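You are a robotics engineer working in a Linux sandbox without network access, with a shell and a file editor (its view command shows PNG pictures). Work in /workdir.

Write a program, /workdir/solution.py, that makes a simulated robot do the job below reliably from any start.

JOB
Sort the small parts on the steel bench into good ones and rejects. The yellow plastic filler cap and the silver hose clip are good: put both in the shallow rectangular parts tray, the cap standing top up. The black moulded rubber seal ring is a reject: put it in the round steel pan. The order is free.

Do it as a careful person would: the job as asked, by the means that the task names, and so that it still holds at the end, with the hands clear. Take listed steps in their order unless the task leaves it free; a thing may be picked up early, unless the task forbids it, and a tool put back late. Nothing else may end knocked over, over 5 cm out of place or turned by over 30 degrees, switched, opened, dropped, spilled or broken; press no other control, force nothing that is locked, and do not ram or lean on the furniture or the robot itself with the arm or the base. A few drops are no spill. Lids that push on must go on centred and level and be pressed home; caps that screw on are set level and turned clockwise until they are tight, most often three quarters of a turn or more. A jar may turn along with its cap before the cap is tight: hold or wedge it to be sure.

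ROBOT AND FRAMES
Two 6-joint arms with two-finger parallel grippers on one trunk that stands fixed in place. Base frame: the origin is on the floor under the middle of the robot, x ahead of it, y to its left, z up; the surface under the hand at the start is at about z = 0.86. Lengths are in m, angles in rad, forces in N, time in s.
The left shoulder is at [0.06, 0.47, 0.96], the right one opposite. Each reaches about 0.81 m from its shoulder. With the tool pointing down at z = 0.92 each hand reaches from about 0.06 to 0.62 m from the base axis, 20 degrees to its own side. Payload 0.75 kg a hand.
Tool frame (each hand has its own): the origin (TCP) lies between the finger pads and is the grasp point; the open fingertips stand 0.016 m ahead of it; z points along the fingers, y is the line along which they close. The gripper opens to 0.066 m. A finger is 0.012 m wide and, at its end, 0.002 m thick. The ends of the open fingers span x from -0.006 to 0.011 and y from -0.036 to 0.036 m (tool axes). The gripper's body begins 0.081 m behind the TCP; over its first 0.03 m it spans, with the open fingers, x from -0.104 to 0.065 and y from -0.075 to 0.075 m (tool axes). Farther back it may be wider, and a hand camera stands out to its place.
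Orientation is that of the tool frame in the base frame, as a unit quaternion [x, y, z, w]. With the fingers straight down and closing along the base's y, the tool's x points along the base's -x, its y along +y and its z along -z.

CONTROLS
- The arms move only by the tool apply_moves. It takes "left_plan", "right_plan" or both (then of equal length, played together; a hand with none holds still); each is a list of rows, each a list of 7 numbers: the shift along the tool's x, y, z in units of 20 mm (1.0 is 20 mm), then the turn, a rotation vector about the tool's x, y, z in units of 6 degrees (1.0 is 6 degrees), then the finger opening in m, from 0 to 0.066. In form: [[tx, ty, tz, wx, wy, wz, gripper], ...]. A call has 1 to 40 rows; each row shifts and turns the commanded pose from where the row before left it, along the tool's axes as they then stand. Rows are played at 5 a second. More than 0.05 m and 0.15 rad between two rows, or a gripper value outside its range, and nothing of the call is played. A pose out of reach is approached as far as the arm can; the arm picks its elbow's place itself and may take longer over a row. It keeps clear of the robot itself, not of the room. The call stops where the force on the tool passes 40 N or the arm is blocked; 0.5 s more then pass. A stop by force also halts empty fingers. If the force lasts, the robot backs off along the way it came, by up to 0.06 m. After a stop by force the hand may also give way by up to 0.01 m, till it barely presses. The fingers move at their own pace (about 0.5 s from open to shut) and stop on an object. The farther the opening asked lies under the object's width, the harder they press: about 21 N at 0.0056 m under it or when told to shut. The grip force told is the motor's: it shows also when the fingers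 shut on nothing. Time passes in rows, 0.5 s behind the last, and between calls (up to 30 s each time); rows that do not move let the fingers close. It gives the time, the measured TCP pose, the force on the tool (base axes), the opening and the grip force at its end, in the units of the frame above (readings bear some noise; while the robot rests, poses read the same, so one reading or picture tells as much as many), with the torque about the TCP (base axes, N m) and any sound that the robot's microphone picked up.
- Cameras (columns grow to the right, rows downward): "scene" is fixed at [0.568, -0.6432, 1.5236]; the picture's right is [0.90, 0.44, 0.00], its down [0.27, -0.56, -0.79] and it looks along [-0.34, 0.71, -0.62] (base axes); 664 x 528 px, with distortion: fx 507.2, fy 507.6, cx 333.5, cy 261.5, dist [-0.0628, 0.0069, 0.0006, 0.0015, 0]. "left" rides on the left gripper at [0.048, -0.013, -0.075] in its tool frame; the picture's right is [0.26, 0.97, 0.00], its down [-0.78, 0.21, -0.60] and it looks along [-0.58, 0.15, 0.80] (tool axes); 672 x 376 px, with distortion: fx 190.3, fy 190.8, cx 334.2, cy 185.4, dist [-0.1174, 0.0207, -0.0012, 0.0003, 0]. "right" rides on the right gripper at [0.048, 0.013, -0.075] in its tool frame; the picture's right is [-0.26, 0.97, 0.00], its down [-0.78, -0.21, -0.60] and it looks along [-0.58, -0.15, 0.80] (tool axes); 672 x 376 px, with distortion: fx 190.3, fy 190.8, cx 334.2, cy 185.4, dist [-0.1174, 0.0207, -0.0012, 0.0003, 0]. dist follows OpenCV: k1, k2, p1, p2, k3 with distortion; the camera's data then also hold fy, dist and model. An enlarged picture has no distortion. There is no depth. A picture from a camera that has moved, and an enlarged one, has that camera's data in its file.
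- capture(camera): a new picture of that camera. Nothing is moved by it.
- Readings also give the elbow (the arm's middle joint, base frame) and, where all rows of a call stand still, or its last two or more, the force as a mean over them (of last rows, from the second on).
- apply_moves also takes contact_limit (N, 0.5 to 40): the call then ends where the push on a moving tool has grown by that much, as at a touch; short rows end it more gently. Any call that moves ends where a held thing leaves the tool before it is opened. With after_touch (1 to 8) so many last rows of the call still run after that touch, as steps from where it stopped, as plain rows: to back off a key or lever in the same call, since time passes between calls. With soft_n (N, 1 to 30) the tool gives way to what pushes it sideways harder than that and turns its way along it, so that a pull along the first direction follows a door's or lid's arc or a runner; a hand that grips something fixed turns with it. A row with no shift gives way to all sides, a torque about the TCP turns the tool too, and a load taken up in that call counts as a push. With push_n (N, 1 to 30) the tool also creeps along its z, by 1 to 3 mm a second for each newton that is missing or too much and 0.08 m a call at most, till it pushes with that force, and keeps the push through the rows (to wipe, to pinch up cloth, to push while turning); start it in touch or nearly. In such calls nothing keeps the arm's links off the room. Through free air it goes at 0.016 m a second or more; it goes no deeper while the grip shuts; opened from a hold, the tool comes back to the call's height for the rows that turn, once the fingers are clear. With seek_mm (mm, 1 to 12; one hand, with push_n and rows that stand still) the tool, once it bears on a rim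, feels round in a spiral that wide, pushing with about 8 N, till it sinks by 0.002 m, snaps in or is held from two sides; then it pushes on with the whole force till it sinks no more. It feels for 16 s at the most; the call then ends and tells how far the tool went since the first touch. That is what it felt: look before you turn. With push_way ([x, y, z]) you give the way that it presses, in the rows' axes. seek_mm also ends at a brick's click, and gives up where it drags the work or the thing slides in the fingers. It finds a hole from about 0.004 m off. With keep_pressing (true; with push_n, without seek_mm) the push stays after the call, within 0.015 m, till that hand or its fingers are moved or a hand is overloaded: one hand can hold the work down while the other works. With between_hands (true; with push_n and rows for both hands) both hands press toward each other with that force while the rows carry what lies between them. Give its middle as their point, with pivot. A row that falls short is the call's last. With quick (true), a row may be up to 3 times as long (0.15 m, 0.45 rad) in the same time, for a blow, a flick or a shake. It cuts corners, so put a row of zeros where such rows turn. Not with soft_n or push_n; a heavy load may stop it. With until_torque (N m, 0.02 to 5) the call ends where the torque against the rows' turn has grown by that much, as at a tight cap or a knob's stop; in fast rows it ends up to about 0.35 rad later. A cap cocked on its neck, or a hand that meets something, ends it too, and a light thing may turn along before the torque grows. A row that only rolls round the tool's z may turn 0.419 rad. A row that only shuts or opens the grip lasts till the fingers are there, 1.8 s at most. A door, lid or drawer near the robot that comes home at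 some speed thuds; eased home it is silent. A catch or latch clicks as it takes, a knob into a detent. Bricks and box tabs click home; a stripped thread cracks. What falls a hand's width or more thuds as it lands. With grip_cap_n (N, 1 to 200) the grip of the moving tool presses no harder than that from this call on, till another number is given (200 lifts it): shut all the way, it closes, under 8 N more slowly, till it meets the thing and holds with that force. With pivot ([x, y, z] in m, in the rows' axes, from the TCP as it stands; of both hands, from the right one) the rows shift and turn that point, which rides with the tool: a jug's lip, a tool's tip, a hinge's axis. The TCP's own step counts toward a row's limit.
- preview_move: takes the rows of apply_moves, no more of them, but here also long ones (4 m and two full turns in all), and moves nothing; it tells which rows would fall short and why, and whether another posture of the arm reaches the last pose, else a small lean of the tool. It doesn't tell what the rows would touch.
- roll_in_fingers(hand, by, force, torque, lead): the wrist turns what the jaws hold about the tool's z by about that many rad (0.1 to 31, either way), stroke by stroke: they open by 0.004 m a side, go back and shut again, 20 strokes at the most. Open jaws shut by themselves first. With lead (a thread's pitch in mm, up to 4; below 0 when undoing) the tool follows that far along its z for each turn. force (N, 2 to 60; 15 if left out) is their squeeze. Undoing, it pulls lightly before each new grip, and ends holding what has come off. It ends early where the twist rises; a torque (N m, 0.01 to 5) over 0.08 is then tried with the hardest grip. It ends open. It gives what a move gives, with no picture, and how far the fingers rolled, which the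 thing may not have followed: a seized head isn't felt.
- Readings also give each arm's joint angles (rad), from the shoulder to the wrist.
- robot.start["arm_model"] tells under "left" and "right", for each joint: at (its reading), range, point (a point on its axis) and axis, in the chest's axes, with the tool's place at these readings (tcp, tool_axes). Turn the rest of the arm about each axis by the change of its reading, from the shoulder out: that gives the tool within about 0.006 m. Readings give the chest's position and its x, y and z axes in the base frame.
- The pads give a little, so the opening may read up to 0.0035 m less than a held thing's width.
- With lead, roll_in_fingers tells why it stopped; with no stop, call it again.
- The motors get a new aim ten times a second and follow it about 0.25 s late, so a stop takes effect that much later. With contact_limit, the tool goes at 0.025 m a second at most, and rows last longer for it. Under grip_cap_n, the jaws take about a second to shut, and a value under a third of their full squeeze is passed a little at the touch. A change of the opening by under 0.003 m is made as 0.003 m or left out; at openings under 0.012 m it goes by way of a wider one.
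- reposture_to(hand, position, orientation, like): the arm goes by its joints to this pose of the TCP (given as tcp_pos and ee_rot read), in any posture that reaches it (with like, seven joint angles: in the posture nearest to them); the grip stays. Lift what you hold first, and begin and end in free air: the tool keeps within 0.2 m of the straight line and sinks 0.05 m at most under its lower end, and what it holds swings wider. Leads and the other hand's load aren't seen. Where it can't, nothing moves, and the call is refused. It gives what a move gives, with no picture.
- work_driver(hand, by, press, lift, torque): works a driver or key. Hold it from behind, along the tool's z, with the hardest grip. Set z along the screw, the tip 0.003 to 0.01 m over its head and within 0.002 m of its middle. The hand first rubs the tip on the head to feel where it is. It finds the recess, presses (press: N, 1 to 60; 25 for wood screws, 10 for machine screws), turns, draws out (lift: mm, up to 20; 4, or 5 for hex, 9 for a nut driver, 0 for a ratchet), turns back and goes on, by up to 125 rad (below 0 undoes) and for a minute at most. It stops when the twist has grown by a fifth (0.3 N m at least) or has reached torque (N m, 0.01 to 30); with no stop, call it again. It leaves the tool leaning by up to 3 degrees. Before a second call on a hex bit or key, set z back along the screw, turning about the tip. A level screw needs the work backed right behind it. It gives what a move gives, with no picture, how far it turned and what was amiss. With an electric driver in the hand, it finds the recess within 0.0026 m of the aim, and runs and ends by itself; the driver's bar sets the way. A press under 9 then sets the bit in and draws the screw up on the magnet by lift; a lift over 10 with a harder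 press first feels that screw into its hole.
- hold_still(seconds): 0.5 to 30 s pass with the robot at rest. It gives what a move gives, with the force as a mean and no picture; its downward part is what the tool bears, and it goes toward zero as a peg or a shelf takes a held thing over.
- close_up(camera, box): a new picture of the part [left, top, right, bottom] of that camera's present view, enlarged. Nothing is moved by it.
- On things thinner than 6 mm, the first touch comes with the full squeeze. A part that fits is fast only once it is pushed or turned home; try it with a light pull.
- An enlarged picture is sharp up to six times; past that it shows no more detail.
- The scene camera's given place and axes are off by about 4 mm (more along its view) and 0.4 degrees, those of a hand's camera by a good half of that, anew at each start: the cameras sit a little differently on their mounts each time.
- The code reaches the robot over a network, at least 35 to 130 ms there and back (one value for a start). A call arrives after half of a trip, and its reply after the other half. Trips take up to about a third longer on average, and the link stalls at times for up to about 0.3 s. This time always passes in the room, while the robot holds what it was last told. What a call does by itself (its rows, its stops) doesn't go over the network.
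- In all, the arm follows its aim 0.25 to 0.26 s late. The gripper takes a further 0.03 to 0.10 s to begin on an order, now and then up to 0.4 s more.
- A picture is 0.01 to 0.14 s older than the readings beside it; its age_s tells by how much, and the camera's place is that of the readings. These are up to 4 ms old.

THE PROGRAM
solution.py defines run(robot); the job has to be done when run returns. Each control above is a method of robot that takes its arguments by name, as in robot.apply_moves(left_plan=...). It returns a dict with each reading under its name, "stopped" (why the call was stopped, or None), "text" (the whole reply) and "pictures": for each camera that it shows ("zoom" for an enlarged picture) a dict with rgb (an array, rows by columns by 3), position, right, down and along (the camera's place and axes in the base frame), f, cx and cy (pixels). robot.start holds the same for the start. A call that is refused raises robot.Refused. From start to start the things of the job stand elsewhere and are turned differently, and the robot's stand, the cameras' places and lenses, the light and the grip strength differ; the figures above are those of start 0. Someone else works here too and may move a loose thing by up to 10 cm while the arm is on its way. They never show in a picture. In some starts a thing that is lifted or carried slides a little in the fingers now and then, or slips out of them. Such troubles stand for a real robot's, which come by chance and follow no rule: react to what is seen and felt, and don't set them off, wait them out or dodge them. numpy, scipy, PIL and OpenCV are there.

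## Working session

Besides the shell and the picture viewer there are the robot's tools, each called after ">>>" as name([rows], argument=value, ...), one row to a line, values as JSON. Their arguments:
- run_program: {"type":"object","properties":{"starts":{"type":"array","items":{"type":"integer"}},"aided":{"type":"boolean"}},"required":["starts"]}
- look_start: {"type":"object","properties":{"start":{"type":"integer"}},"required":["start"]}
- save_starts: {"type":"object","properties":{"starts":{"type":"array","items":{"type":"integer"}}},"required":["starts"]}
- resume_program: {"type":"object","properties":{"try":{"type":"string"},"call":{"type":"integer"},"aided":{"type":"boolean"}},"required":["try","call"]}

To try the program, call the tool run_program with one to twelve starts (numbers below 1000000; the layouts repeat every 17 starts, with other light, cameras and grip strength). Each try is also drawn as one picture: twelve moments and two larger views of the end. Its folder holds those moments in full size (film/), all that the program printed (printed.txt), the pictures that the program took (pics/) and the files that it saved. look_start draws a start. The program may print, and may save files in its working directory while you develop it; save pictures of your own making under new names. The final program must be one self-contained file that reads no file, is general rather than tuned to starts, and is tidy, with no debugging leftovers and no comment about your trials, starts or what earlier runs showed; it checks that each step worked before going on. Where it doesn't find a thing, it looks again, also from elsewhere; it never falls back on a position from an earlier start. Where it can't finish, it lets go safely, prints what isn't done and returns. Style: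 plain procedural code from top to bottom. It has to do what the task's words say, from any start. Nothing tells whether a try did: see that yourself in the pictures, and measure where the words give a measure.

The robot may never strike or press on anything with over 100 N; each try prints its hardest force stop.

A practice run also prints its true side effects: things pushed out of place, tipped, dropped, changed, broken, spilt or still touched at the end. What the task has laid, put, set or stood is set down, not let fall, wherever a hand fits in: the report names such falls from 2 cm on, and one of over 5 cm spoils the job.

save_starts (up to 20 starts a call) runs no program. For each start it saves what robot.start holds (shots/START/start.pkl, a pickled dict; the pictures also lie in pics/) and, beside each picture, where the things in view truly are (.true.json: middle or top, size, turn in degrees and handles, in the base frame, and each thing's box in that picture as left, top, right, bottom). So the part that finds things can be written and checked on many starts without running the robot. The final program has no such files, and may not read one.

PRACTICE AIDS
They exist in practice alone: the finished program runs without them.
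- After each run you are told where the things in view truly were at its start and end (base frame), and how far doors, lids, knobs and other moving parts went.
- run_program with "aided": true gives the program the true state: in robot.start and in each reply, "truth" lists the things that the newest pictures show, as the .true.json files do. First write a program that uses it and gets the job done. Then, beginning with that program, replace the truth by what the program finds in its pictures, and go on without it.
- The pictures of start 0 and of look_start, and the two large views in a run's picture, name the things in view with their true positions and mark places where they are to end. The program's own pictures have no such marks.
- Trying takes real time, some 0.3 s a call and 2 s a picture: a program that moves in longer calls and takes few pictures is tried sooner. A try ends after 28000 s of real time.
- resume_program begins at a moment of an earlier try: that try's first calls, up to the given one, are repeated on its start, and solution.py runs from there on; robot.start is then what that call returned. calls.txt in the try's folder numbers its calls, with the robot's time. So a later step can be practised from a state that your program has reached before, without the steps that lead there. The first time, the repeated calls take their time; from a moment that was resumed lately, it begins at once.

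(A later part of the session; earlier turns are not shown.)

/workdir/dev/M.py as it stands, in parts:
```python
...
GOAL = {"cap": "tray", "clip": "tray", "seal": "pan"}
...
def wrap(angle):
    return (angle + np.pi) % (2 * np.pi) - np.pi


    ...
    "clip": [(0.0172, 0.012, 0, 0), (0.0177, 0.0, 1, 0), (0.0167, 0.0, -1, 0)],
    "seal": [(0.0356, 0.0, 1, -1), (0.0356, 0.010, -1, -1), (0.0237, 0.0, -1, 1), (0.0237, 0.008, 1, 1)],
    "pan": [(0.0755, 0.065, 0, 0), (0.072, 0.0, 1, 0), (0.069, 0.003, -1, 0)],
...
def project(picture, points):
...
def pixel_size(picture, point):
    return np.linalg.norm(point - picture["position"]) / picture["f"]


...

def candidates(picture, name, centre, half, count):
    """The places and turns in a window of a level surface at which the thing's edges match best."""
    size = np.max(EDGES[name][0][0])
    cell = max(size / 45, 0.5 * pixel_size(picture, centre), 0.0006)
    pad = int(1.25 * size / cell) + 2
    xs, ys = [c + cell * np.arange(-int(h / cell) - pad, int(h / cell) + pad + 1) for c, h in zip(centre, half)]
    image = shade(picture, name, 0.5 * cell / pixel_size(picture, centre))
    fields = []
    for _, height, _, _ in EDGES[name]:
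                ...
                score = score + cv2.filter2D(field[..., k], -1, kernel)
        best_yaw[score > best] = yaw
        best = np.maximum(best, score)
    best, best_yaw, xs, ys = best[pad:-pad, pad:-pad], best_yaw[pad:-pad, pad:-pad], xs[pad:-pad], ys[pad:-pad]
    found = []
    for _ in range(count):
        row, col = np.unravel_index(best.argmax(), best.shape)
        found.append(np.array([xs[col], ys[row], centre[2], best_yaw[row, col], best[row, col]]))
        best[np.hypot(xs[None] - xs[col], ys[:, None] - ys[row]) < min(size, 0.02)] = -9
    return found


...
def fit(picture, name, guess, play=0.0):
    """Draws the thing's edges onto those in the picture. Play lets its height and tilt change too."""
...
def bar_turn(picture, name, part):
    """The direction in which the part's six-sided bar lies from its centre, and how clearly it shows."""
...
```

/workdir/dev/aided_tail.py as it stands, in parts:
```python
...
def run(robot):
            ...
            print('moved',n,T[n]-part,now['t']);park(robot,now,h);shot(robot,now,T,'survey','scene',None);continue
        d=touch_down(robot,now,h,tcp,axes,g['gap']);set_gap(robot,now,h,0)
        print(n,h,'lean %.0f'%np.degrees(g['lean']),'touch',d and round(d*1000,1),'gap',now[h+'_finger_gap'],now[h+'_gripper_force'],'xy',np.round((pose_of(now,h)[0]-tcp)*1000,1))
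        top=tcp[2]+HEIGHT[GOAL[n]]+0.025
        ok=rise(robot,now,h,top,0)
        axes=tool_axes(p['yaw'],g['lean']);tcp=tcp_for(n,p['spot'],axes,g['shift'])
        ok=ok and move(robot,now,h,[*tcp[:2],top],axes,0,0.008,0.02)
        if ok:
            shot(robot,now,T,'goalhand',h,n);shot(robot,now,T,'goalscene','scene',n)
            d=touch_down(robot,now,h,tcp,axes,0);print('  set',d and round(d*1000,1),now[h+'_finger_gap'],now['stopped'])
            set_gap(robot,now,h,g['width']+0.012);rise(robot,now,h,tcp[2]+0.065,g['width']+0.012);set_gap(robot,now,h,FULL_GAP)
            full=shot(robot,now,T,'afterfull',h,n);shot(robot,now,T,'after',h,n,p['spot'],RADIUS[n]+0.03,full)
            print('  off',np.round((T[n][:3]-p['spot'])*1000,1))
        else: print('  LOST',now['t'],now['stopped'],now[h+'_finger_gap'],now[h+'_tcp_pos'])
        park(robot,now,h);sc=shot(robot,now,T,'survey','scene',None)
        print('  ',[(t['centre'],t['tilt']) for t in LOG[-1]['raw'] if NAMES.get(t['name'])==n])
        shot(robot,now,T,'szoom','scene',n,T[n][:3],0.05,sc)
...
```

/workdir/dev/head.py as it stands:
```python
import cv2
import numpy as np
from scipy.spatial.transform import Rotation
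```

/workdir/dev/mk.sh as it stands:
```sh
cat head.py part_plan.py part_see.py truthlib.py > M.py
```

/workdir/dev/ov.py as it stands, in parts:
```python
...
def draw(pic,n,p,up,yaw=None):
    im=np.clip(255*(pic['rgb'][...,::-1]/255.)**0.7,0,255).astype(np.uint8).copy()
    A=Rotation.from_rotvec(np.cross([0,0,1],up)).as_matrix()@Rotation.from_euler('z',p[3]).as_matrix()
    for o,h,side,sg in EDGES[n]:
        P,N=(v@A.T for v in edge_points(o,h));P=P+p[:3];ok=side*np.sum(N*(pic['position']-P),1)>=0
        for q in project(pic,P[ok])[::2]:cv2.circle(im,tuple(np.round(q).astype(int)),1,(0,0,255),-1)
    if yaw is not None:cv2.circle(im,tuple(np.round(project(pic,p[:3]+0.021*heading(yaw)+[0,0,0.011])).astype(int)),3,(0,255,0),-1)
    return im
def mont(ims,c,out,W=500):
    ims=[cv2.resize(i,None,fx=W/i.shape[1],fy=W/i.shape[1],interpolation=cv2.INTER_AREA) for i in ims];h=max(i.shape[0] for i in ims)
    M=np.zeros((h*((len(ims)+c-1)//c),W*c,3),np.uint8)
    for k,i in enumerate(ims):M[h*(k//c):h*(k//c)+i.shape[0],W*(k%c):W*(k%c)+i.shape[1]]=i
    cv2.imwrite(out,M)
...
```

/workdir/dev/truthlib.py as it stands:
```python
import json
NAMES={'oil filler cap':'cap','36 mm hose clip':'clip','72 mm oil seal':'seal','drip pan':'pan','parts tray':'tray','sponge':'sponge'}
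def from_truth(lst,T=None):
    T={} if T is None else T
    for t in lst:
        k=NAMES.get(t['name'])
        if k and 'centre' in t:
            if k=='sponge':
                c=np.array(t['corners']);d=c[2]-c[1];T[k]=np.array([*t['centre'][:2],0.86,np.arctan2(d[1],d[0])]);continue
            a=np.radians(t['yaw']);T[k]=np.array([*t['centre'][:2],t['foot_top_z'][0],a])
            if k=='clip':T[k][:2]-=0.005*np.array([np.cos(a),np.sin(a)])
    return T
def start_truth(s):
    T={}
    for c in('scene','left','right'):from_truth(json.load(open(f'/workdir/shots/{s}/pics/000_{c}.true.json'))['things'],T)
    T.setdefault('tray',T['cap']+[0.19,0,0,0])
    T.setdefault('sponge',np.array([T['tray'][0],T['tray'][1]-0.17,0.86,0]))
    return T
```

View /tmp/a.png

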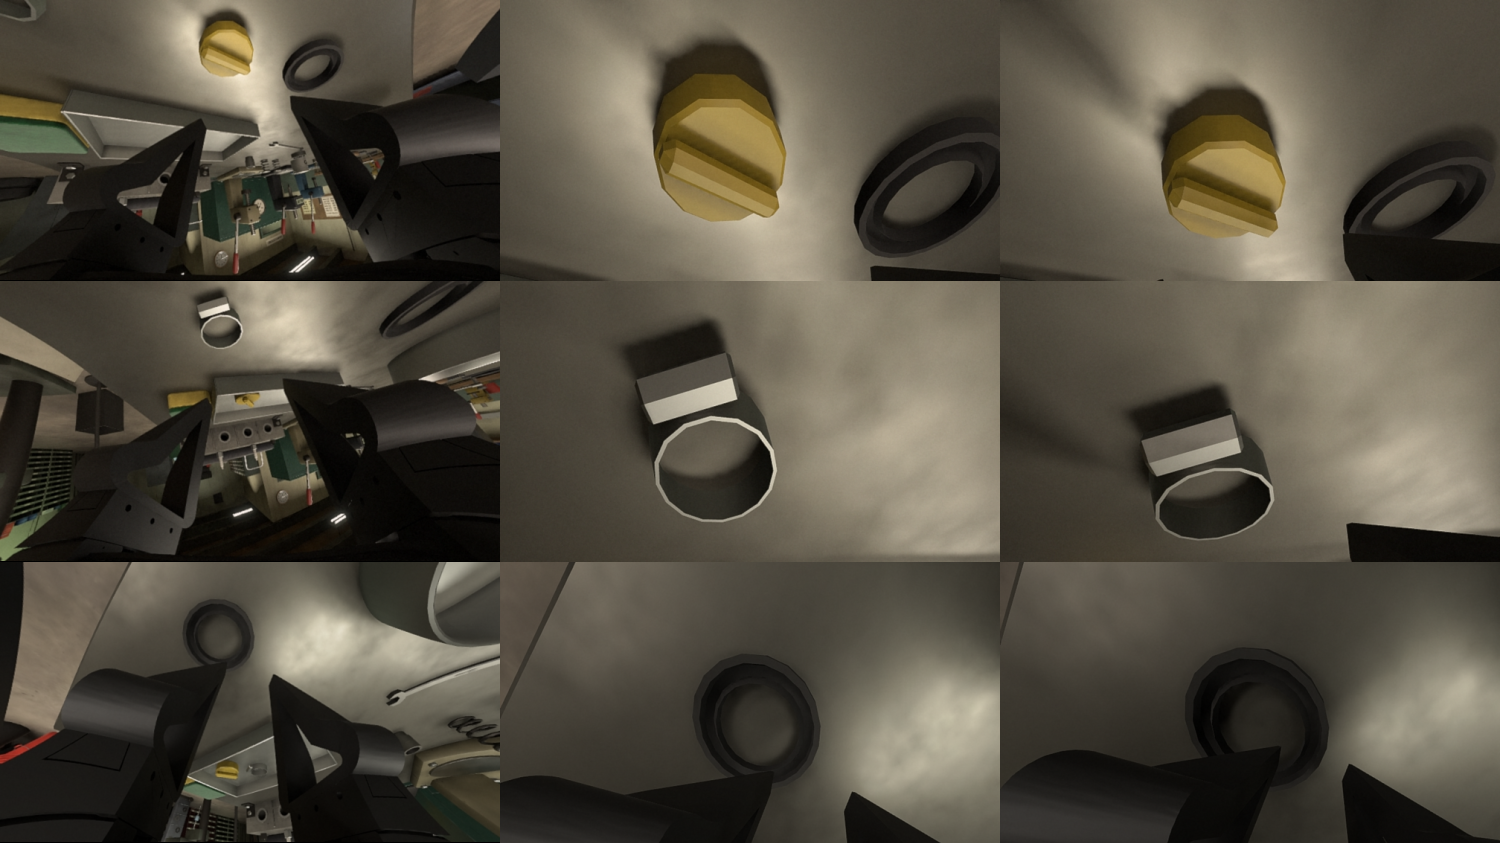

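View /workdir/start0/pics/000_scene.png

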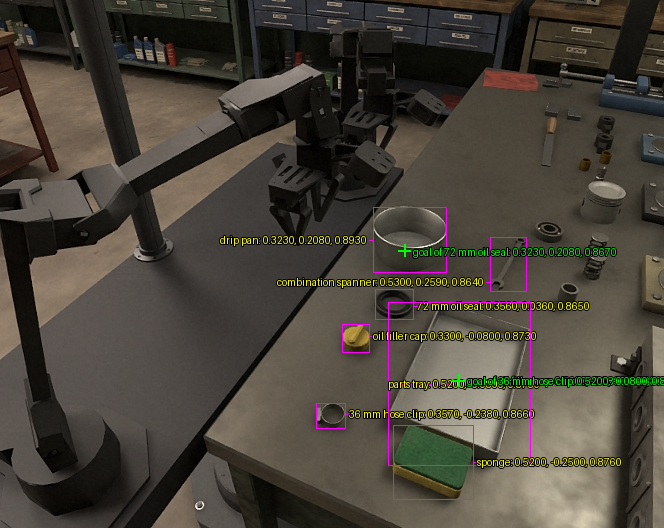

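```bash
cd /workdir/dev; cat > t_geo.py <<'E'
from M import *
import pickle
ims=[]
for run,tag,n in [('006_start111','after','seal'),('006_start109','hover0','seal'),('006_start102','hover0','seal'),('006_start107','hover1','seal'),('006_start104','hover0','seal'),('006_start111','szoom','seal')]:
    e=[e for e in pickle.load(open(f'/workdir/runs/{run}/log.pkl','rb')) if e['tag']==tag and e['name']==n][0]
    im=e['pic']['rgb'][...,::-1].astype(float);im=np.clip(255*(im/np.percentile(im,97))**0.6,0,255).astype(np.uint8)
    c=project(e['pic'],e['T'][n][:3]+[0,0,0.005]).astype(int);r=int(0.052/pixel_size(e['pic'],e['T'][n][:3]))
    ims.append(cv2.resize(cv2.getRectSubPix(im,(2*r,2*r),tuple(map(float,c))),(500,500),interpolation=cv2.INTER_CUBIC));print(im.shape,r)
cv2.imwrite('/tmp/a.png',np.vstack([np.hstack(ims[:3]),np.hstack(ims[3:])]))
E
python t_geo.py
```

```text
(378, 672, 3) 102
(378, 672, 3) 103
(378, 672, 3) 99
(378, 672, 3) 116
(378, 672, 3) 102
(524, 664, 3) 302
```

View /tmp/a.png

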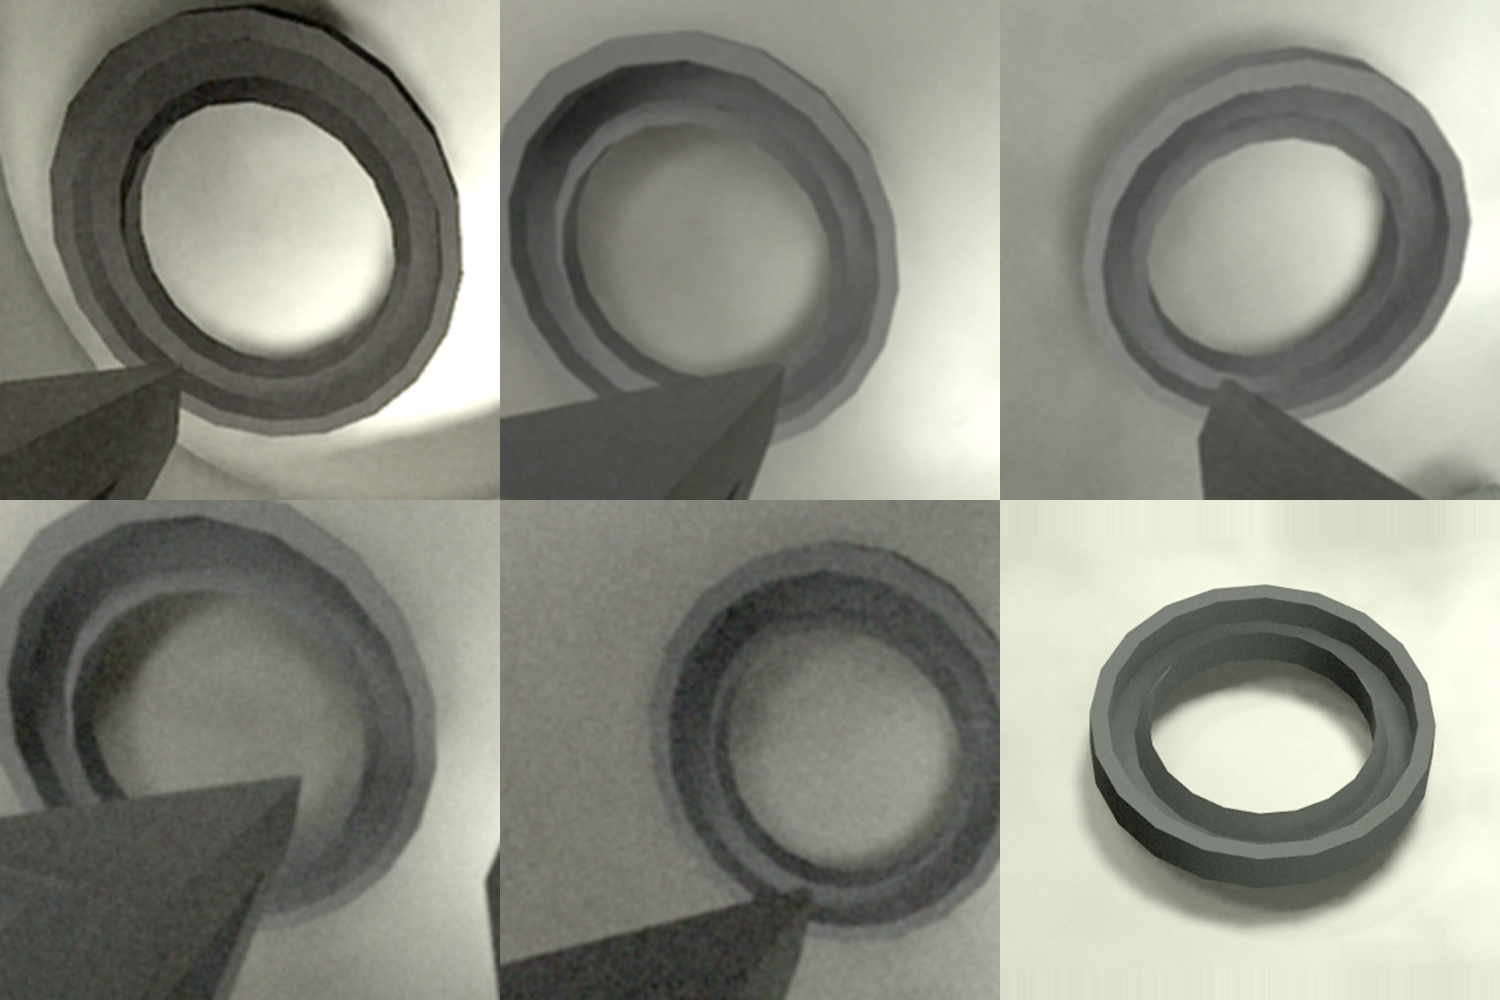

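```bash
cd /workdir/dev; python - <<'E'
s=open('part_see.py').read()
s=s.replace('''    "seal": [(0.0356, 0.0, 1, -1), (0.0356, 0.010, -1, -1), (0.0237, 0.0, -1, 1), (0.0237, 0.008, 1, 1)],''',
'''    "seal": [(0.0356, 0.010, 0, 0), (0.032, 0.010, 0, -1), (0.0237, 0.0, -1, 1), (0.0237, 0.009, 1, 1), (0.0356, 0.0, 1, -1)],''')
s=s.replace("< min(size, 0.02)] = -9","< apart] = -9").replace("def candidates(picture, name, centre, half, count):","def candidates(picture, name, centre, half, count, apart=0.02):")
open('part_see.py','w').write(s)
E
sh mk.sh
cat > t_hand.py <<'E'
from M import *
import pickle,time,sys,glob
np.set_printoptions(precision=1,suppress=True,linewidth=200,formatter={'float':lambda v:'%5.1f'%v})
for f in sorted(glob.glob('/workdir/runs/00[56]*/log.pkl')):
    L=pickle.load(open(f,'rb'));o={}
    for e in L:
        if e['tag'] not in('hover0','hover1','after'):continue
        pic=e['pic'];n=e['name'];c=e['T'][n][:3];h=e['camera']
        F=[fit(pic,n,C,1.0) for C in candidates(pic,n,c,(0.025,0.025),6,0.004)];k=int(np.argmax([x[1] for x in F]));p,sc,up,ps=F[k]
        oth=max([x[1] for x in F if np.linalg.norm(x[0][:2]-p[:2])>0.004]+[0])
        R=Rotation.from_quat(e['now'][h+'_ee_rot']).as_matrix();Y=R[:,1];X=np.cross(Y,[0,0,1])
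        d=(p[:3]-c)*1000
        s=f"{np.array([d@X,d@Y,d[2]])} #{k} {sc:.2f}/{oth:.2f} t{ps[0]:.2f}"
        if n!='seal' :y,b,m=bar_turn(pic,n,p);s+=" %4.0f"%np.degrees(wrap(y-e['T'][n][3]) if n=='clip' else wrap(2*(y-e['T'][n][3]-np.pi/2))/2)
        else:s+='     '
        o.setdefault(n,{})[e['tag']]=s
    for n in o:print(f.split('/')[3][-3:],n[:3],' | '.join(o[n].values()))
E
time python t_hand.py
```

```text
rt4 cap [ -3.3  -9.5  -7.1] #4 0.89/0.43 t0.97    3 | [ -1.9  -7.9  -7.2] #3 0.86/0.45 t0.96    6 | [  6.2 -10.0  -2.9] #3 0.79/0.25 t0.72    2
rt4 cli [  2.5 -11.2  -7.7] #0 0.66/0.57 t0.99    2 | [  5.1 -10.3  -7.2] #3 0.66/0.53 t0.99    5 | [ -1.3  -6.9  -9.9] #3 0.61/0.56 t0.97    1
rt4 sea [ -0.3  -1.9   0.8] #0 0.74/0.33 t0.85      | [ -0.2  -1.3   0.5] #0 0.62/0.36 t0.75      | [  0.3  -2.2   1.3] #0 0.81/0.35 t0.83     
102 cap [  3.5   0.0   1.4] #0 0.92/0.00 t1.00    0 | [  2.8   0.1   0.9] #5 0.92/0.00 t1.00    0 | [  1.4   1.3   1.0] #1 0.93/0.00 t1.00    0
102 cli [ -0.7   2.7   1.2] #5 0.71/0.46 t1.00   -1 | [ -0.7   2.4   0.5] #5 0.72/0.46 t1.00   -1 | [  2.4  -1.4   0.1] #5 0.76/0.43 t1.00   -1
102 sea [  2.5   5.4  -4.4] #5 0.78/0.40 t0.80      | [  2.6   4.6  -4.3] #0 0.65/0.33 t0.62      | [  1.0   4.8  -3.9] #2 0.88/0.33 t0.92     
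103 cap [ -3.3   3.2  -2.9] #5 0.89/0.21 t1.00    0 | [ -2.8   3.7  -3.0] #1 0.90/0.17 t1.00    0 | [  3.6   6.7  -5.2] #2 0.91/0.39 t0.99    1
103 cli [ -6.3 -10.8  -0.3] #0 0.55/0.52 t0.58 -155 | [ -1.2 -15.1  -5.2] #1 0.56/0.55 t0.70   -8 | [ -3.8  -1.0  -5.6] #2 0.81/0.51 t1.00 -143
103 sea [ -3.1   4.4  -2.4] #0 0.79/0.37 t0.88      | [ -1.5   5.5  -3.1] #0 0.65/0.34 t0.77      | [ -1.5   3.1  -3.2] #5 0.86/0.37 t0.90     
104 cap [  6.4  11.6  -1.2] #0 0.90/0.00 t1.00   -5 | [  6.0   9.0  -1.9] #3 0.89/0.33 t1.00   -5 | [  7.3  10.3  -2.7] #3 0.91/0.37 t1.00   -2
104 cli [  0.2   9.0  -7.9] #0 0.74/0.55 t0.99   -3 | [ -6.0   2.9  -2.9] #0 0.51/0.49 t0.58   -3 | [  8.7   7.4  -1.1] #5 0.68/0.41 t0.88   -3
104 sea [ -0.2  16.7  -6.0] #0 0.82/0.38 t0.80      | [ -2.4  13.7  -3.2] #1 0.49/0.49 t0.54      | [ -1.5  14.0  -3.9] #0 0.85/0.00 t0.84     
107 cap [ -5.8  -2.5   7.2] #2 0.92/0.18 t1.00    3 | [ -6.1  -0.9   7.3] #3 0.90/0.00 t1.00    3 | [ -6.5  -1.7   1.7] #1 0.86/0.19 t0.85    3
107 cli [ -4.8  -0.8   9.8] #2 0.72/0.61 t0.99    1 | [ -6.2   1.8   7.4] #3 0.49/0.47 t0.75    4 | [ -4.3  -0.6   7.2] #1 0.74/0.55 t0.85    4
107 sea [ -1.8  -5.1   4.1] #1 0.56/0.51 t0.71      | [ -2.9  -2.8   2.2] #0 0.48/0.41 t0.61      | [ -0.8  -6.2   7.1] #0 0.81/0.44 t0.84     
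108 cap [ -5.4   5.2   1.2] #5 0.93/0.00 t1.00   -6 | [ -4.8   2.9   0.8] #1 0.92/0.14 t0.95   -6 | [ -4.4   1.5   1.3] #3 0.93/0.00 t0.99   -4
108 cli [ -6.7   2.1  -0.1] #4 0.76/0.45 t1.00   -3 | [ -4.2  -0.7  -0.7] #0 0.76/0.48 t1.00   -6 | [ -3.8   3.9   1.1] #0 0.74/0.49 t0.96   -3
108 sea [  2.1  -3.7   2.8] #0 0.82/0.38 t0.81      | [  0.5  -4.4   2.3] #3 0.66/0.27 t0.67      | [ -1.8  -5.4   3.3] #2 0.80/0.35 t0.82     
109 cap [  1.0  -5.5  -2.4] #2 0.90/0.25 t1.00    0 | [  1.8  -4.9  -2.1] #4 0.87/0.40 t1.00    0 | [  8.3  -4.4   0.1] #0 0.87/0.22 t0.93   -1
109 cli [  4.5  -5.2  -3.0] #0 0.70/0.50 t1.00   -1 | [  6.8  -5.0  -3.3] #5 0.70/0.49 t0.96    2 | [  4.6  -3.3  -4.3] #0 0.70/0.43 t0.99 -147
109 sea [  4.5  -8.2   2.0] #0 0.73/0.28 t0.75      | [  3.3  -5.9   1.3] #0 0.62/0.31 t0.66      | [  5.7  -7.1   0.8] #1 0.82/0.00 t0.89     
111 cap [-12.2  -1.0  -0.4] #3 0.92/0.00 t0.96    0 | [-11.0  -2.8  -1.0] #4 0.92/0.00 t1.00    0 | [ -7.0  -7.1  -1.5] #4 0.92/0.00 t1.00    0
111 cli [ -7.2 -12.1  -5.4] #1 0.75/0.47 t1.00  161 | [ -3.3 -13.8  -5.4] #3 0.81/0.42 t1.00 -178 | [ -9.4  -0.1  -6.1] #5 0.79/0.44 t1.00   -2
111 sea [ -2.0   5.1   0.8] #0 0.74/0.43 t0.81      | [ -1.0   4.9   0.5] #0 0.62/0.33 t0.72      | [ -1.5   2.5  -0.1] #0 0.84/0.31 t0.85     
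real	0m14.279s
user	0m13.714s
sys	0m0.569s
```

```bash
cd /workdir/dev; cat > t_c.py <<'E'
from M import *
from ov import draw,mont
import pickle
ims=[]
for run,tag,n in [('006_start103','hover0','clip'),('006_start103','hover1','clip'),('006_start104','hover1','clip'),('006_start107','hover1','clip'),('006_start111','hover0','clip'),('006_start111','hover1','clip'),('006_start104','hover1','seal'),('006_start107','hover0','seal'),('006_start109','after','clip')]:
    e=[e for e in pickle.load(open(f'/workdir/runs/{run}/log.pkl','rb')) if e['tag']==tag and e['name']==n][-1]
    pic=e['pic'];c=e['T'][n][:3]
    p,sc,up,ps=max([fit(pic,n,C,1.0) for C in candidates(pic,n,c,(0.025,0.025),6,0.004)],key=lambda f:f[1])
    ims.append(draw(pic,n,p,up,bar_turn(pic,n,p)[0] if n=='clip' else None))
mont(ims,3,'/tmp/a.png')
E
python t_c.py
```

```text
(no output)
```

View /tmp/a.png

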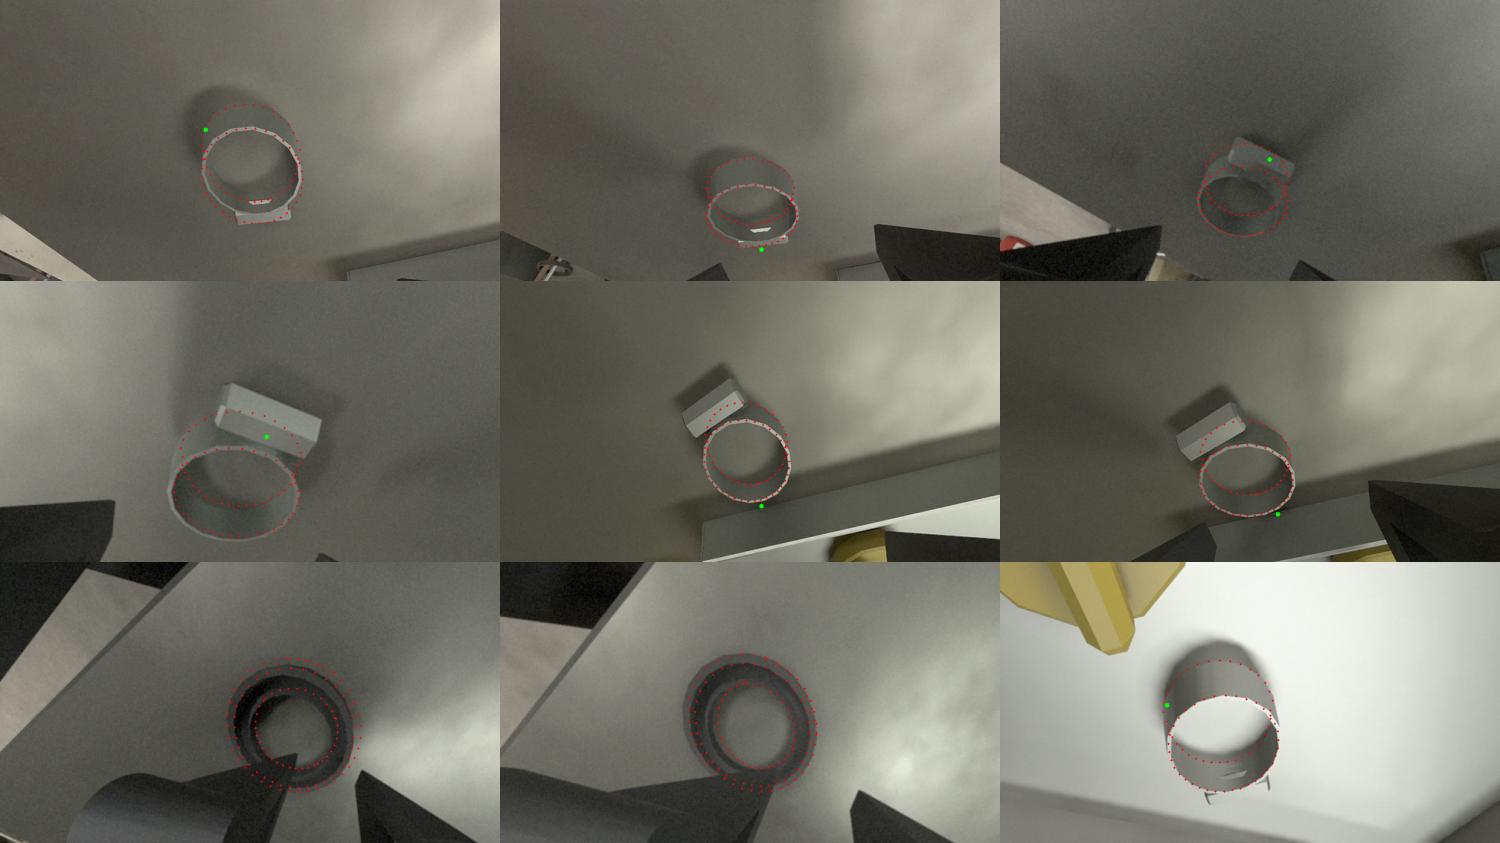

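```bash
cd /workdir/dev; cat > t_hand.py <<'E'
from M import *
import pickle,time,sys,glob
np.set_printoptions(precision=1,suppress=True,linewidth=200,formatter={'float':lambda v:'%5.1f'%v})
for f in sorted(glob.glob('/workdir/runs/00[56]*/log.pkl')):
    L=pickle.load(open(f,'rb'));o={}
    for e in L:
        if e['tag'] not in('hover0','hover1','after'):continue
        pic=e['pic'];n=e['name'];c=e['T'][n][:3];h=e['camera']
        Cs=[C for dz in(-0.008,-0.004,0,0.004,0.008) for C in candidates(pic,n,c+[0,0,dz],(0.025,0.025),3,0.004)]
        Cs.sort(key=lambda C:-C[4])
        F=[fit(pic,n,C,1.0) for C in Cs];m=max(x[1] for x in F);k=[x[1]>m-0.02 for x in F].index(True);p,sc,up,ps=F[k]
        oth=max([x[1] for x in F if np.linalg.norm(x[0][:2]-p[:2])>0.004]+[0])
        R=Rotation.from_quat(e['now'][h+'_ee_rot']).as_matrix();Y=R[:,1];X=np.cross(Y,[0,0,1])
        d=(p[:3]-c)*1000
        s=f"{np.array([d@X,d@Y,d[2]])} #{k:<2d} {sc:.2f}/{oth:.2f} t{ps[0]:.2f} {np.degrees(np.arccos(up[2])):.0f}"
        o.setdefault(n,{})[e['tag']]=s
    for n in o:print(f.split('/')[3][-3:],n[:3],' | '.join(o[n].values()))
E
time python t_hand.py
```

```text
rt4 cap [ -3.1  -9.6  -7.5] #0  0.89/0.43 t0.96 2 | [ -1.6  -8.0  -7.6] #0  0.86/0.44 t0.95 2 | [  6.4 -10.0  -3.1] #0  0.79/0.36 t0.72 1
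rt4 cli [  3.0 -11.5  -8.2] #0  0.66/0.56 t1.00 2 | [  5.9 -10.5  -7.7] #0  0.66/0.61 t1.00 3 | [ -0.7  -6.9 -10.6] #1  0.62/0.56 t0.97 2
rt4 sea [ -0.3  -1.9   0.8] #0  0.74/0.48 t0.86 0 | [ -0.2  -1.3   0.5] #0  0.62/0.38 t0.75 0 | [  0.2  -2.2   1.4] #0  0.81/0.42 t0.83 1
102 cap [  3.4   0.1   1.6] #0  0.92/0.00 t1.00 0 | [  2.8   0.1   1.0] #0  0.92/0.00 t1.00 0 | [  1.3   1.3   1.2] #0  0.93/0.00 t1.00 1
102 cli [ -0.7   2.7   1.2] #0  0.71/0.56 t1.00 2 | [ -0.9   2.4   0.8] #0  0.72/0.46 t1.00 2 | [  2.3  -1.4   0.2] #0  0.74/0.43 t1.00 3
102 sea [  2.5   5.4  -4.5] #0  0.78/0.51 t0.78 1 | [  2.6   4.7  -4.4] #0  0.65/0.41 t0.64 1 | [  1.0   4.8  -3.9] #0  0.88/0.55 t0.92 1
103 cap [ -3.2   3.2  -3.0] #0  0.89/0.21 t1.00 1 | [ -2.7   3.8  -3.2] #0  0.89/0.31 t1.00 1 | [  3.7   6.7  -5.3] #0  0.91/0.41 t0.99 0
103 cli [ -3.3 -11.9  -9.5] #0  0.78/0.53 t0.99 4 | [  0.3 -15.3  -8.6] #0  0.79/0.55 t0.97 4 | [ -3.5  -1.1  -6.0] #0  0.82/0.59 t1.00 4
103 sea [ -3.1   4.4  -2.5] #1  0.79/0.47 t0.88 2 | [ -1.5   5.5  -3.1] #0  0.65/0.42 t0.79 1 | [ -1.5   3.1  -3.2] #0  0.85/0.54 t0.88 2
104 cap [  6.4  11.6  -1.2] #0  0.90/0.40 t1.00 1 | [  6.1   9.0  -2.0] #0  0.89/0.41 t1.00 1 | [  7.3  10.3  -2.8] #0  0.90/0.44 t1.00 1
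104 cli [  0.6   9.1  -8.5] #0  0.74/0.52 t0.99 4 | [  2.0   3.3  -9.1] #0  0.62/0.51 t0.82 4 | [  2.8   5.4   5.1] #2  0.69/0.63 t0.64 3
104 sea [ -0.2  16.8  -6.2] #0  0.82/0.43 t0.81 5 | [  1.0  12.1  -6.9] #0  0.71/0.46 t0.70 5 | [ -1.5  14.0  -3.9] #0  0.84/0.54 t0.84 4
107 cap [ -6.0  -2.5   7.6] #0  0.92/0.36 t1.00 1 | [ -6.3  -1.0   7.5] #0  0.91/0.36 t1.00 1 | [ -6.6  -1.7   1.8] #0  0.86/0.42 t0.85 1
107 cli [ -5.5  -0.9  10.7] #0  0.74/0.62 t0.97 3 | [ -5.7   1.2   8.2] #0  0.70/0.48 t0.99 3 | [ -4.5  -0.5   7.5] #0  0.73/0.56 t0.86 3
107 sea [ -2.1  -6.1   8.1] #0  0.72/0.48 t0.78 2 | [ -2.7  -3.5   7.5] #0  0.63/0.38 t0.80 3 | [ -0.9  -6.1   7.2] #0  0.81/0.49 t0.84 3
108 cap [ -5.4   5.3   1.4] #0  0.92/0.00 t0.95 0 | [ -4.9   2.9   1.0] #0  0.92/0.38 t0.95 0 | [ -4.5   1.6   1.6] #0  0.92/0.36 t0.99 0
108 cli [ -6.2   2.0  -1.2] #0  0.75/0.45 t1.00 2 | [ -3.9  -0.8  -1.3] #0  0.75/0.51 t0.99 3 | [ -3.9   3.8   1.4] #1  0.75/0.52 t0.96 3
108 sea [  2.1  -3.7   2.8] #0  0.82/0.46 t0.81 1 | [  0.5  -4.4   2.4] #1  0.65/0.38 t0.66 1 | [ -1.8  -5.4   3.4] #0  0.79/0.29 t0.82 1
109 cap [  1.2  -5.6  -2.7] #0  0.90/0.43 t1.00 1 | [  1.9  -5.0  -2.2] #0  0.87/0.45 t1.00 1 | [  8.3  -4.4   0.1] #0  0.87/0.37 t0.93 1
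109 cli [  4.7  -5.2  -3.1] #0  0.70/0.53 t1.00 0 | [  7.0  -5.1  -3.4] #0  0.73/0.57 t1.00 1 | [  5.0  -3.3  -4.7] #0  0.70/0.51 t1.00 0
109 sea [  4.5  -8.2   2.0] #0  0.73/0.49 t0.75 3 | [  3.3  -5.9   1.3] #0  0.62/0.34 t0.66 3 | [  5.7  -7.1   0.8] #0  0.82/0.00 t0.89 3
111 cap [-12.3  -1.0  -0.4] #0  0.90/0.00 t0.91 0 | [-11.0  -2.8  -1.0] #0  0.92/0.00 t1.00 1 | [ -7.0  -7.1  -1.4] #0  0.92/0.30 t1.00 0
111 cli [ -6.9 -12.2  -5.9] #0  0.75/0.55 t1.00 3 | [ -3.1 -13.8  -5.7] #0  0.80/0.51 t1.00 3 | [ -9.3  -0.2  -6.4] #0  0.79/0.67 t1.00 2
111 sea [ -2.0   5.1   0.8] #2  0.74/0.43 t0.81 1 | [ -1.0   4.9   0.5] #0  0.62/0.43 t0.72 1 | [ -1.5   2.5  -0.1] #0  0.84/0.00 t0.85 2
real	0m36.673s
user	0m35.646s
sys	0m1.014s
```

```bash
cd /workdir/dev; cat > t_goal.py <<'E'
from M import *
from ov import draw,mont
import pickle,time,sys,glob
np.set_printoptions(precision=1,suppress=True,linewidth=200,formatter={'float':lambda v:'%5.1f'%v})
ims=[]
for f in sorted(glob.glob('/workdir/runs/00[56]*/log.pkl')):
    L=pickle.load(open(f,'rb'));o=[]
    for e in L:
        if e['tag'] not in('goalhand',):continue
        pic=e['pic'];n=GOAL[e['name']];c=e['T'][n][:3];h=e['camera'];t0=time.time()
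        Cs=[C for dz in(-0.008,0,0.008) for C in candidates(pic,n,c+[0,0,dz],(0.04,0.04),2,0.008)]
        Cs.sort(key=lambda C:-C[4])
        F=[fit(pic,n,C,1.0) for C in Cs];m=max(x[1] for x in F);k=[x[1]>m-0.02 for x in F].index(True);p,sc,up,ps=F[k]
        oth=max([x[1] for x in F if np.linalg.norm(x[0][:2]-p[:2])>0.008]+[0])
        R=Rotation.from_quat(e['now'][h+'_ee_rot']).as_matrix();Y=R[:,1];X=np.cross(Y,[0,0,1])
        d=(p[:3]-c)*1000
        o.append(f"{n[:3]} {np.array([d@X,d@Y,d[2]])} #{k} {sc:.2f}/{oth:.2f} t{ps[0]:.2f} {np.degrees(np.arccos(up[2])):.0f} y{np.degrees(wrap(2*(p[3]-e['T'][n][3]))/2) if n=='tray' else 0:3.0f}")
        ims.append(draw(pic,n,p,up))
    print(f.split('/')[3][-3:],' | '.join(o),'%.1f'%(time.time()-t0))
mont(ims[:12],3,'/tmp/a.png',560);mont(ims[12:],3,'/tmp/b.png',560)
E
time python t_goal.py
```

```text
rt4 tra [ -4.4  17.2  -7.4] #1 0.19/0.17 t0.17 1 y-81 | tra [-18.2 -20.6  -6.4] #1 0.22/0.20 t0.26 1 y  5 | pan [  0.2  -3.8  -3.9] #0 0.49/0.17 t0.32 1 y  0 0.2
102 tra [  1.6   1.3   0.7] #0 0.41/0.39 t0.43 1 y -1 | tra [  3.9  -0.1  -1.4] #0 0.31/0.27 t0.37 1 y  0 | pan [  2.3   6.6  -5.3] #0 0.47/0.22 t0.46 1 y  0 0.2
103 tra [ -4.4   5.2  -6.9] #0 0.27/0.13 t0.33 2 y  0 | tra [  1.3  15.1   2.8] #0 0.42/0.36 t0.36 3 y -8 | pan [ -2.1   2.7  -8.2] #0 0.52/0.24 t0.38 2 y  0 0.2
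104 tra [  2.6  16.6  -9.2] #1 0.28/0.29 t0.32 1 y -2 | tra [  9.2  14.0   5.5] #0 0.28/0.21 t0.29 1 y -2 | pan [ -0.5  18.2  -5.5] #0 0.52/0.35 t0.49 5 y  0 0.2
107 tra [-15.3 -30.4  -7.6] #0 0.15/0.16 t0.19 0 y 79 | tra [ 35.7  -2.6  -1.4] #3 0.32/0.27 t0.40 1 y  5 | pan [ -0.8  -8.2   2.2] #0 0.52/0.37 t0.52 3 y  0 0.2
108 tra [ -5.0   2.0  -3.0] #2 0.54/0.42 t0.62 2 y -3 | tra [-31.1   9.4   7.7] #0 0.15/0.16 t0.17 1 y  5 | pan [  0.5  -4.1   1.2] #0 0.36/0.14 t0.36 1 y  0 0.2
109 tra [ 12.1 -10.3  -6.4] #0 0.25/0.18 t0.30 0 y -2 | tra [  3.4  -3.8  -6.6] #0 0.32/0.25 t0.36 0 y -1 | pan [  6.9  -8.8  -5.2] #0 0.59/0.00 t0.47 4 y  0 0.2
111 tra [ -8.0  -7.5  -7.1] #0 0.29/0.19 t0.29 2 y  1 | tra [-14.7   4.4  -0.0] #2 0.25/0.22 t0.26 1 y  1 | pan [ -0.5   3.4  -4.7] #0 0.61/0.00 t0.45 1 y  0 0.2
real	0m44.809s
user	0m44.581s
sys	0m0.130s
```

View /tmp/a.png

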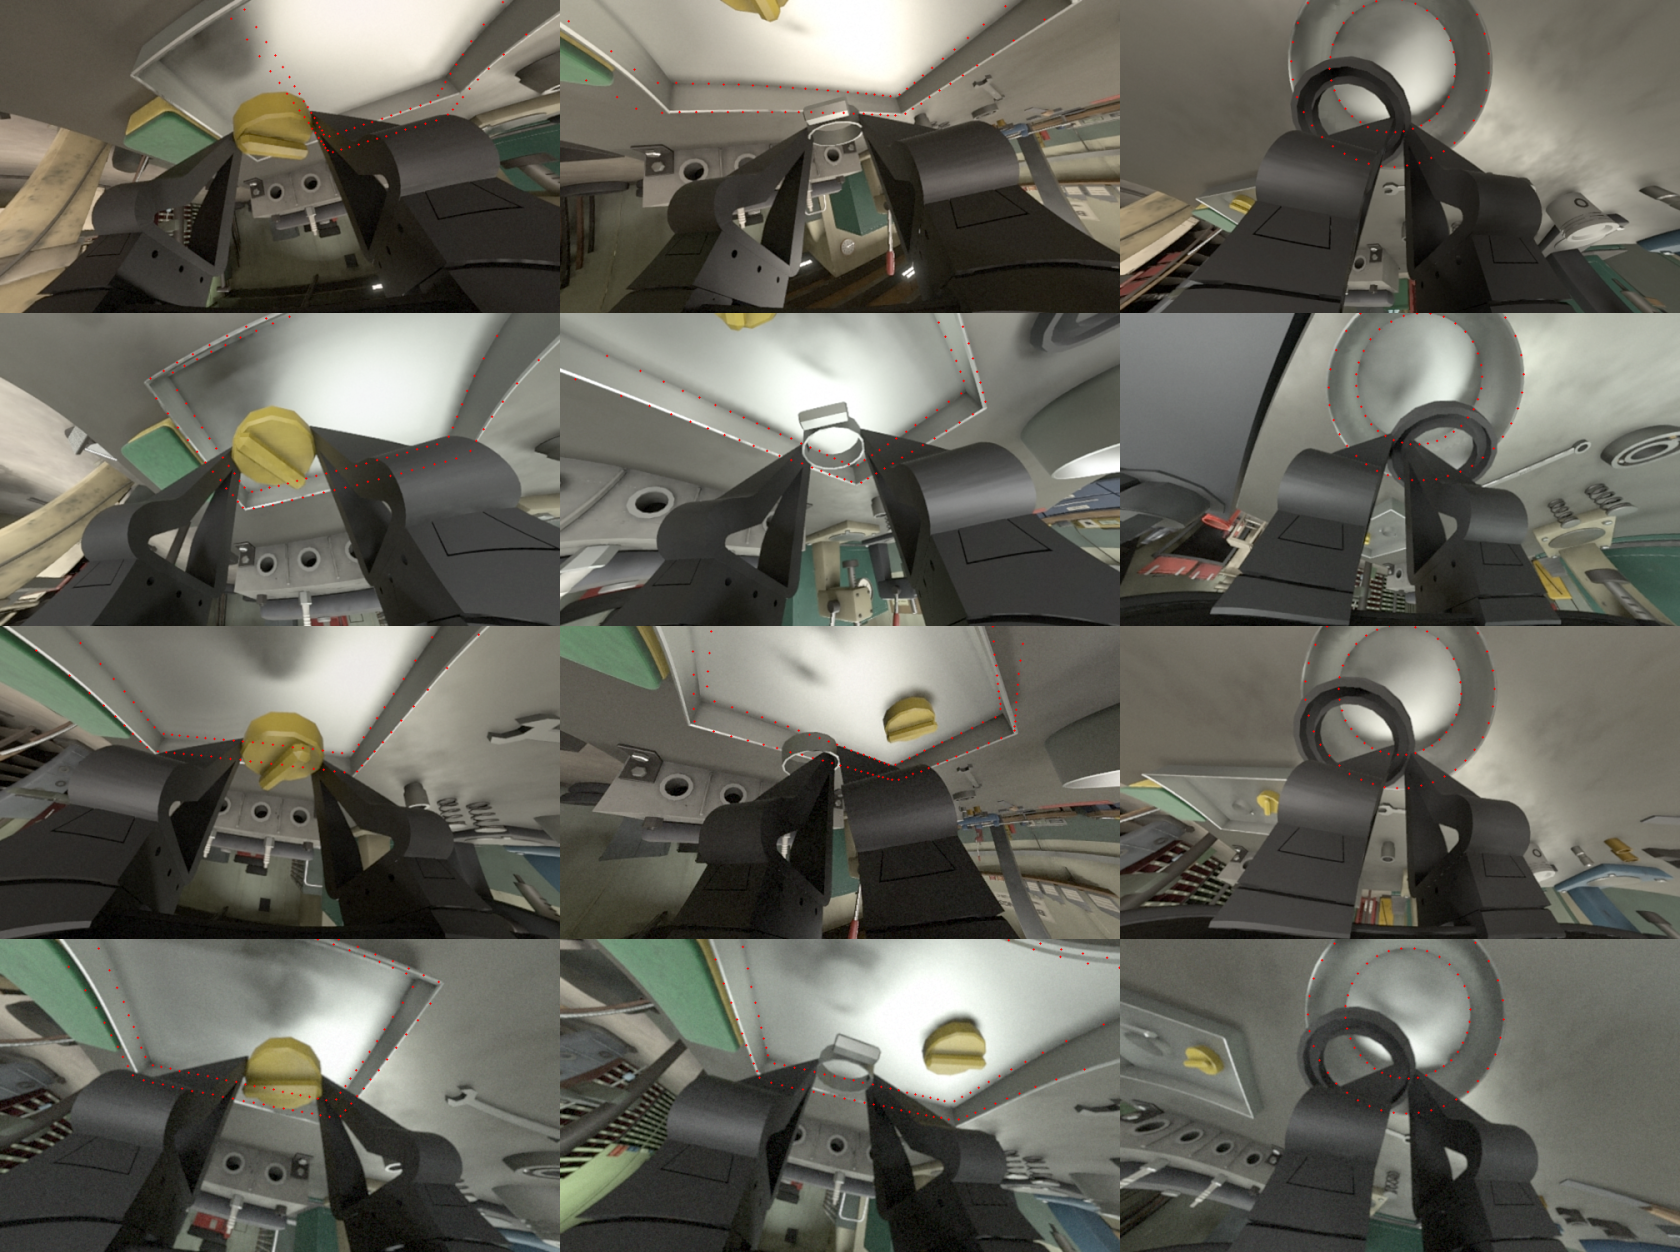

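```bash
cd /workdir/dev; cat > t_goal2.py <<'E'
from M import *
from ov import draw,mont
import pickle,time,sys,glob
np.set_printoptions(precision=1,suppress=True,linewidth=200,formatter={'float':lambda v:'%5.1f'%v})
ims=[]
for f in sorted(glob.glob('/workdir/runs/00[56]*/log.pkl')):
    L=pickle.load(open(f,'rb'));o=[]
    def loc(e,n):
        pic=e['pic'];c=e['T'][n][:3]
        Cs=candidates(pic,n,c,(0.12,0.12),4)
        F=[fit(pic,n,C,0) for C in Cs];m=max(x[1] for x in F);k=[x[1]>m-0.02 for x in F].index(True);p,sc,up,ps=F[k]
        oth=max([x[1] for x in F if np.linalg.norm(x[0][:2]-p[:2])>0.008]+[0])
        return p-e['T'][n],k,sc,oth,ps,p
    base={n:loc(L[0],n) for n in('tray','pan')}
    o.append(' '.join(f"{n[:3]} {base[n][0][:2]*1000} #{base[n][1]} {base[n][2]:.2f}/{base[n][3]:.2f}" for n in base))
    for e in L:
        if e['tag'] not in('goalscene',):continue
        n=GOAL[e['name']];d,k,sc,oth,ps,p=loc(e,n)
        o.append(f"{n[:3]} {(d-base[n][0])[:2]*1000} #{k} {sc:.2f}/{oth:.2f} t{ps[0]:.2f}")
        ims.append(draw(e['pic'],n,p,np.array([0,0,1.]))[130:,200:])
    print(f.split('/')[3][-3:],' | '.join(o))
mont(ims[:12],3,'/tmp/a.png',464)
E
time python t_goal2.py
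```

```text
rt4 tra [ -4.6   9.2] #0 0.46/0.41 pan [  1.2   7.7] #0 0.63/0.36 | tra [ -3.4  -0.1] #0 0.57/0.45 t0.50 | tra [ -4.0  -0.2] #0 0.60/0.38 t0.52 | pan [ -1.1  -0.8] #0 0.50/0.31 t0.69
102 tra [ -8.3   3.8] #0 0.79/0.51 pan [-14.0   7.4] #0 0.80/0.30 | tra [ -0.3  -0.3] #1 0.73/0.53 t0.71 | tra [ -0.5  -0.3] #0 0.78/0.55 t0.73 | pan [  0.3   0.3] #0 0.74/0.32 t0.81
103 tra [ -2.7  -6.8] #0 0.83/0.65 pan [ -0.7  -2.8] #0 0.67/0.35 | tra [  0.3  34.4] #3 0.51/0.45 t0.52 | tra [  0.1   1.6] #0 0.67/0.57 t0.79 | pan [  0.5  -0.1] #0 0.55/0.43 t0.74
104 tra [ -6.8  -1.4] #0 0.77/0.56 pan [ -6.6   0.5] #0 0.82/0.34 | tra [  0.1   0.2] #0 0.65/0.45 t0.88 | tra [  0.8  -0.4] #0 0.66/0.50 t0.88 | pan [ -0.3   0.8] #0 0.64/0.38 t0.70
107 tra [ -3.3   0.0] #0 0.78/0.61 pan [ -6.5   1.6] #1 0.82/0.33 | tra [ -0.4  -0.0] #0 0.70/0.61 t0.86 | tra [ -0.1  -0.3] #0 0.73/0.59 t0.85 | pan [  0.1   1.0] #0 0.75/0.36 t0.87
108 tra [ -0.0   3.8] #0 0.70/0.56 pan [  1.8   6.4] #0 0.67/0.28 | tra [  0.2 -39.2] #2 0.56/0.54 t0.49 | tra [  0.3   0.2] #0 0.65/0.55 t0.69 | pan [ -0.0  -0.0] #0 0.59/0.31 t0.83
109 tra [ -8.4  -0.9] #0 0.80/0.67 pan [ -7.6   2.4] #0 0.76/0.32 | tra [  0.2   0.1] #0 0.70/0.47 t0.77 | tra [  0.9   0.6] #0 0.59/0.49 t0.71 | pan [ -0.7   0.3] #0 0.57/0.35 t0.68
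111 tra [ -5.1   5.6] #0 0.77/0.62 pan [ -3.1   2.2] #0 0.54/0.32 | tra [-11.9  -1.4] #0 0.36/0.35 t0.31 | tra [ -0.9   0.3] #0 0.61/0.44 t0.67 | pan [ -0.1  -0.2] #0 0.51/0.35 t0.66
real	0m29.615s
user	0m29.562s
sys	0m0.173s
```

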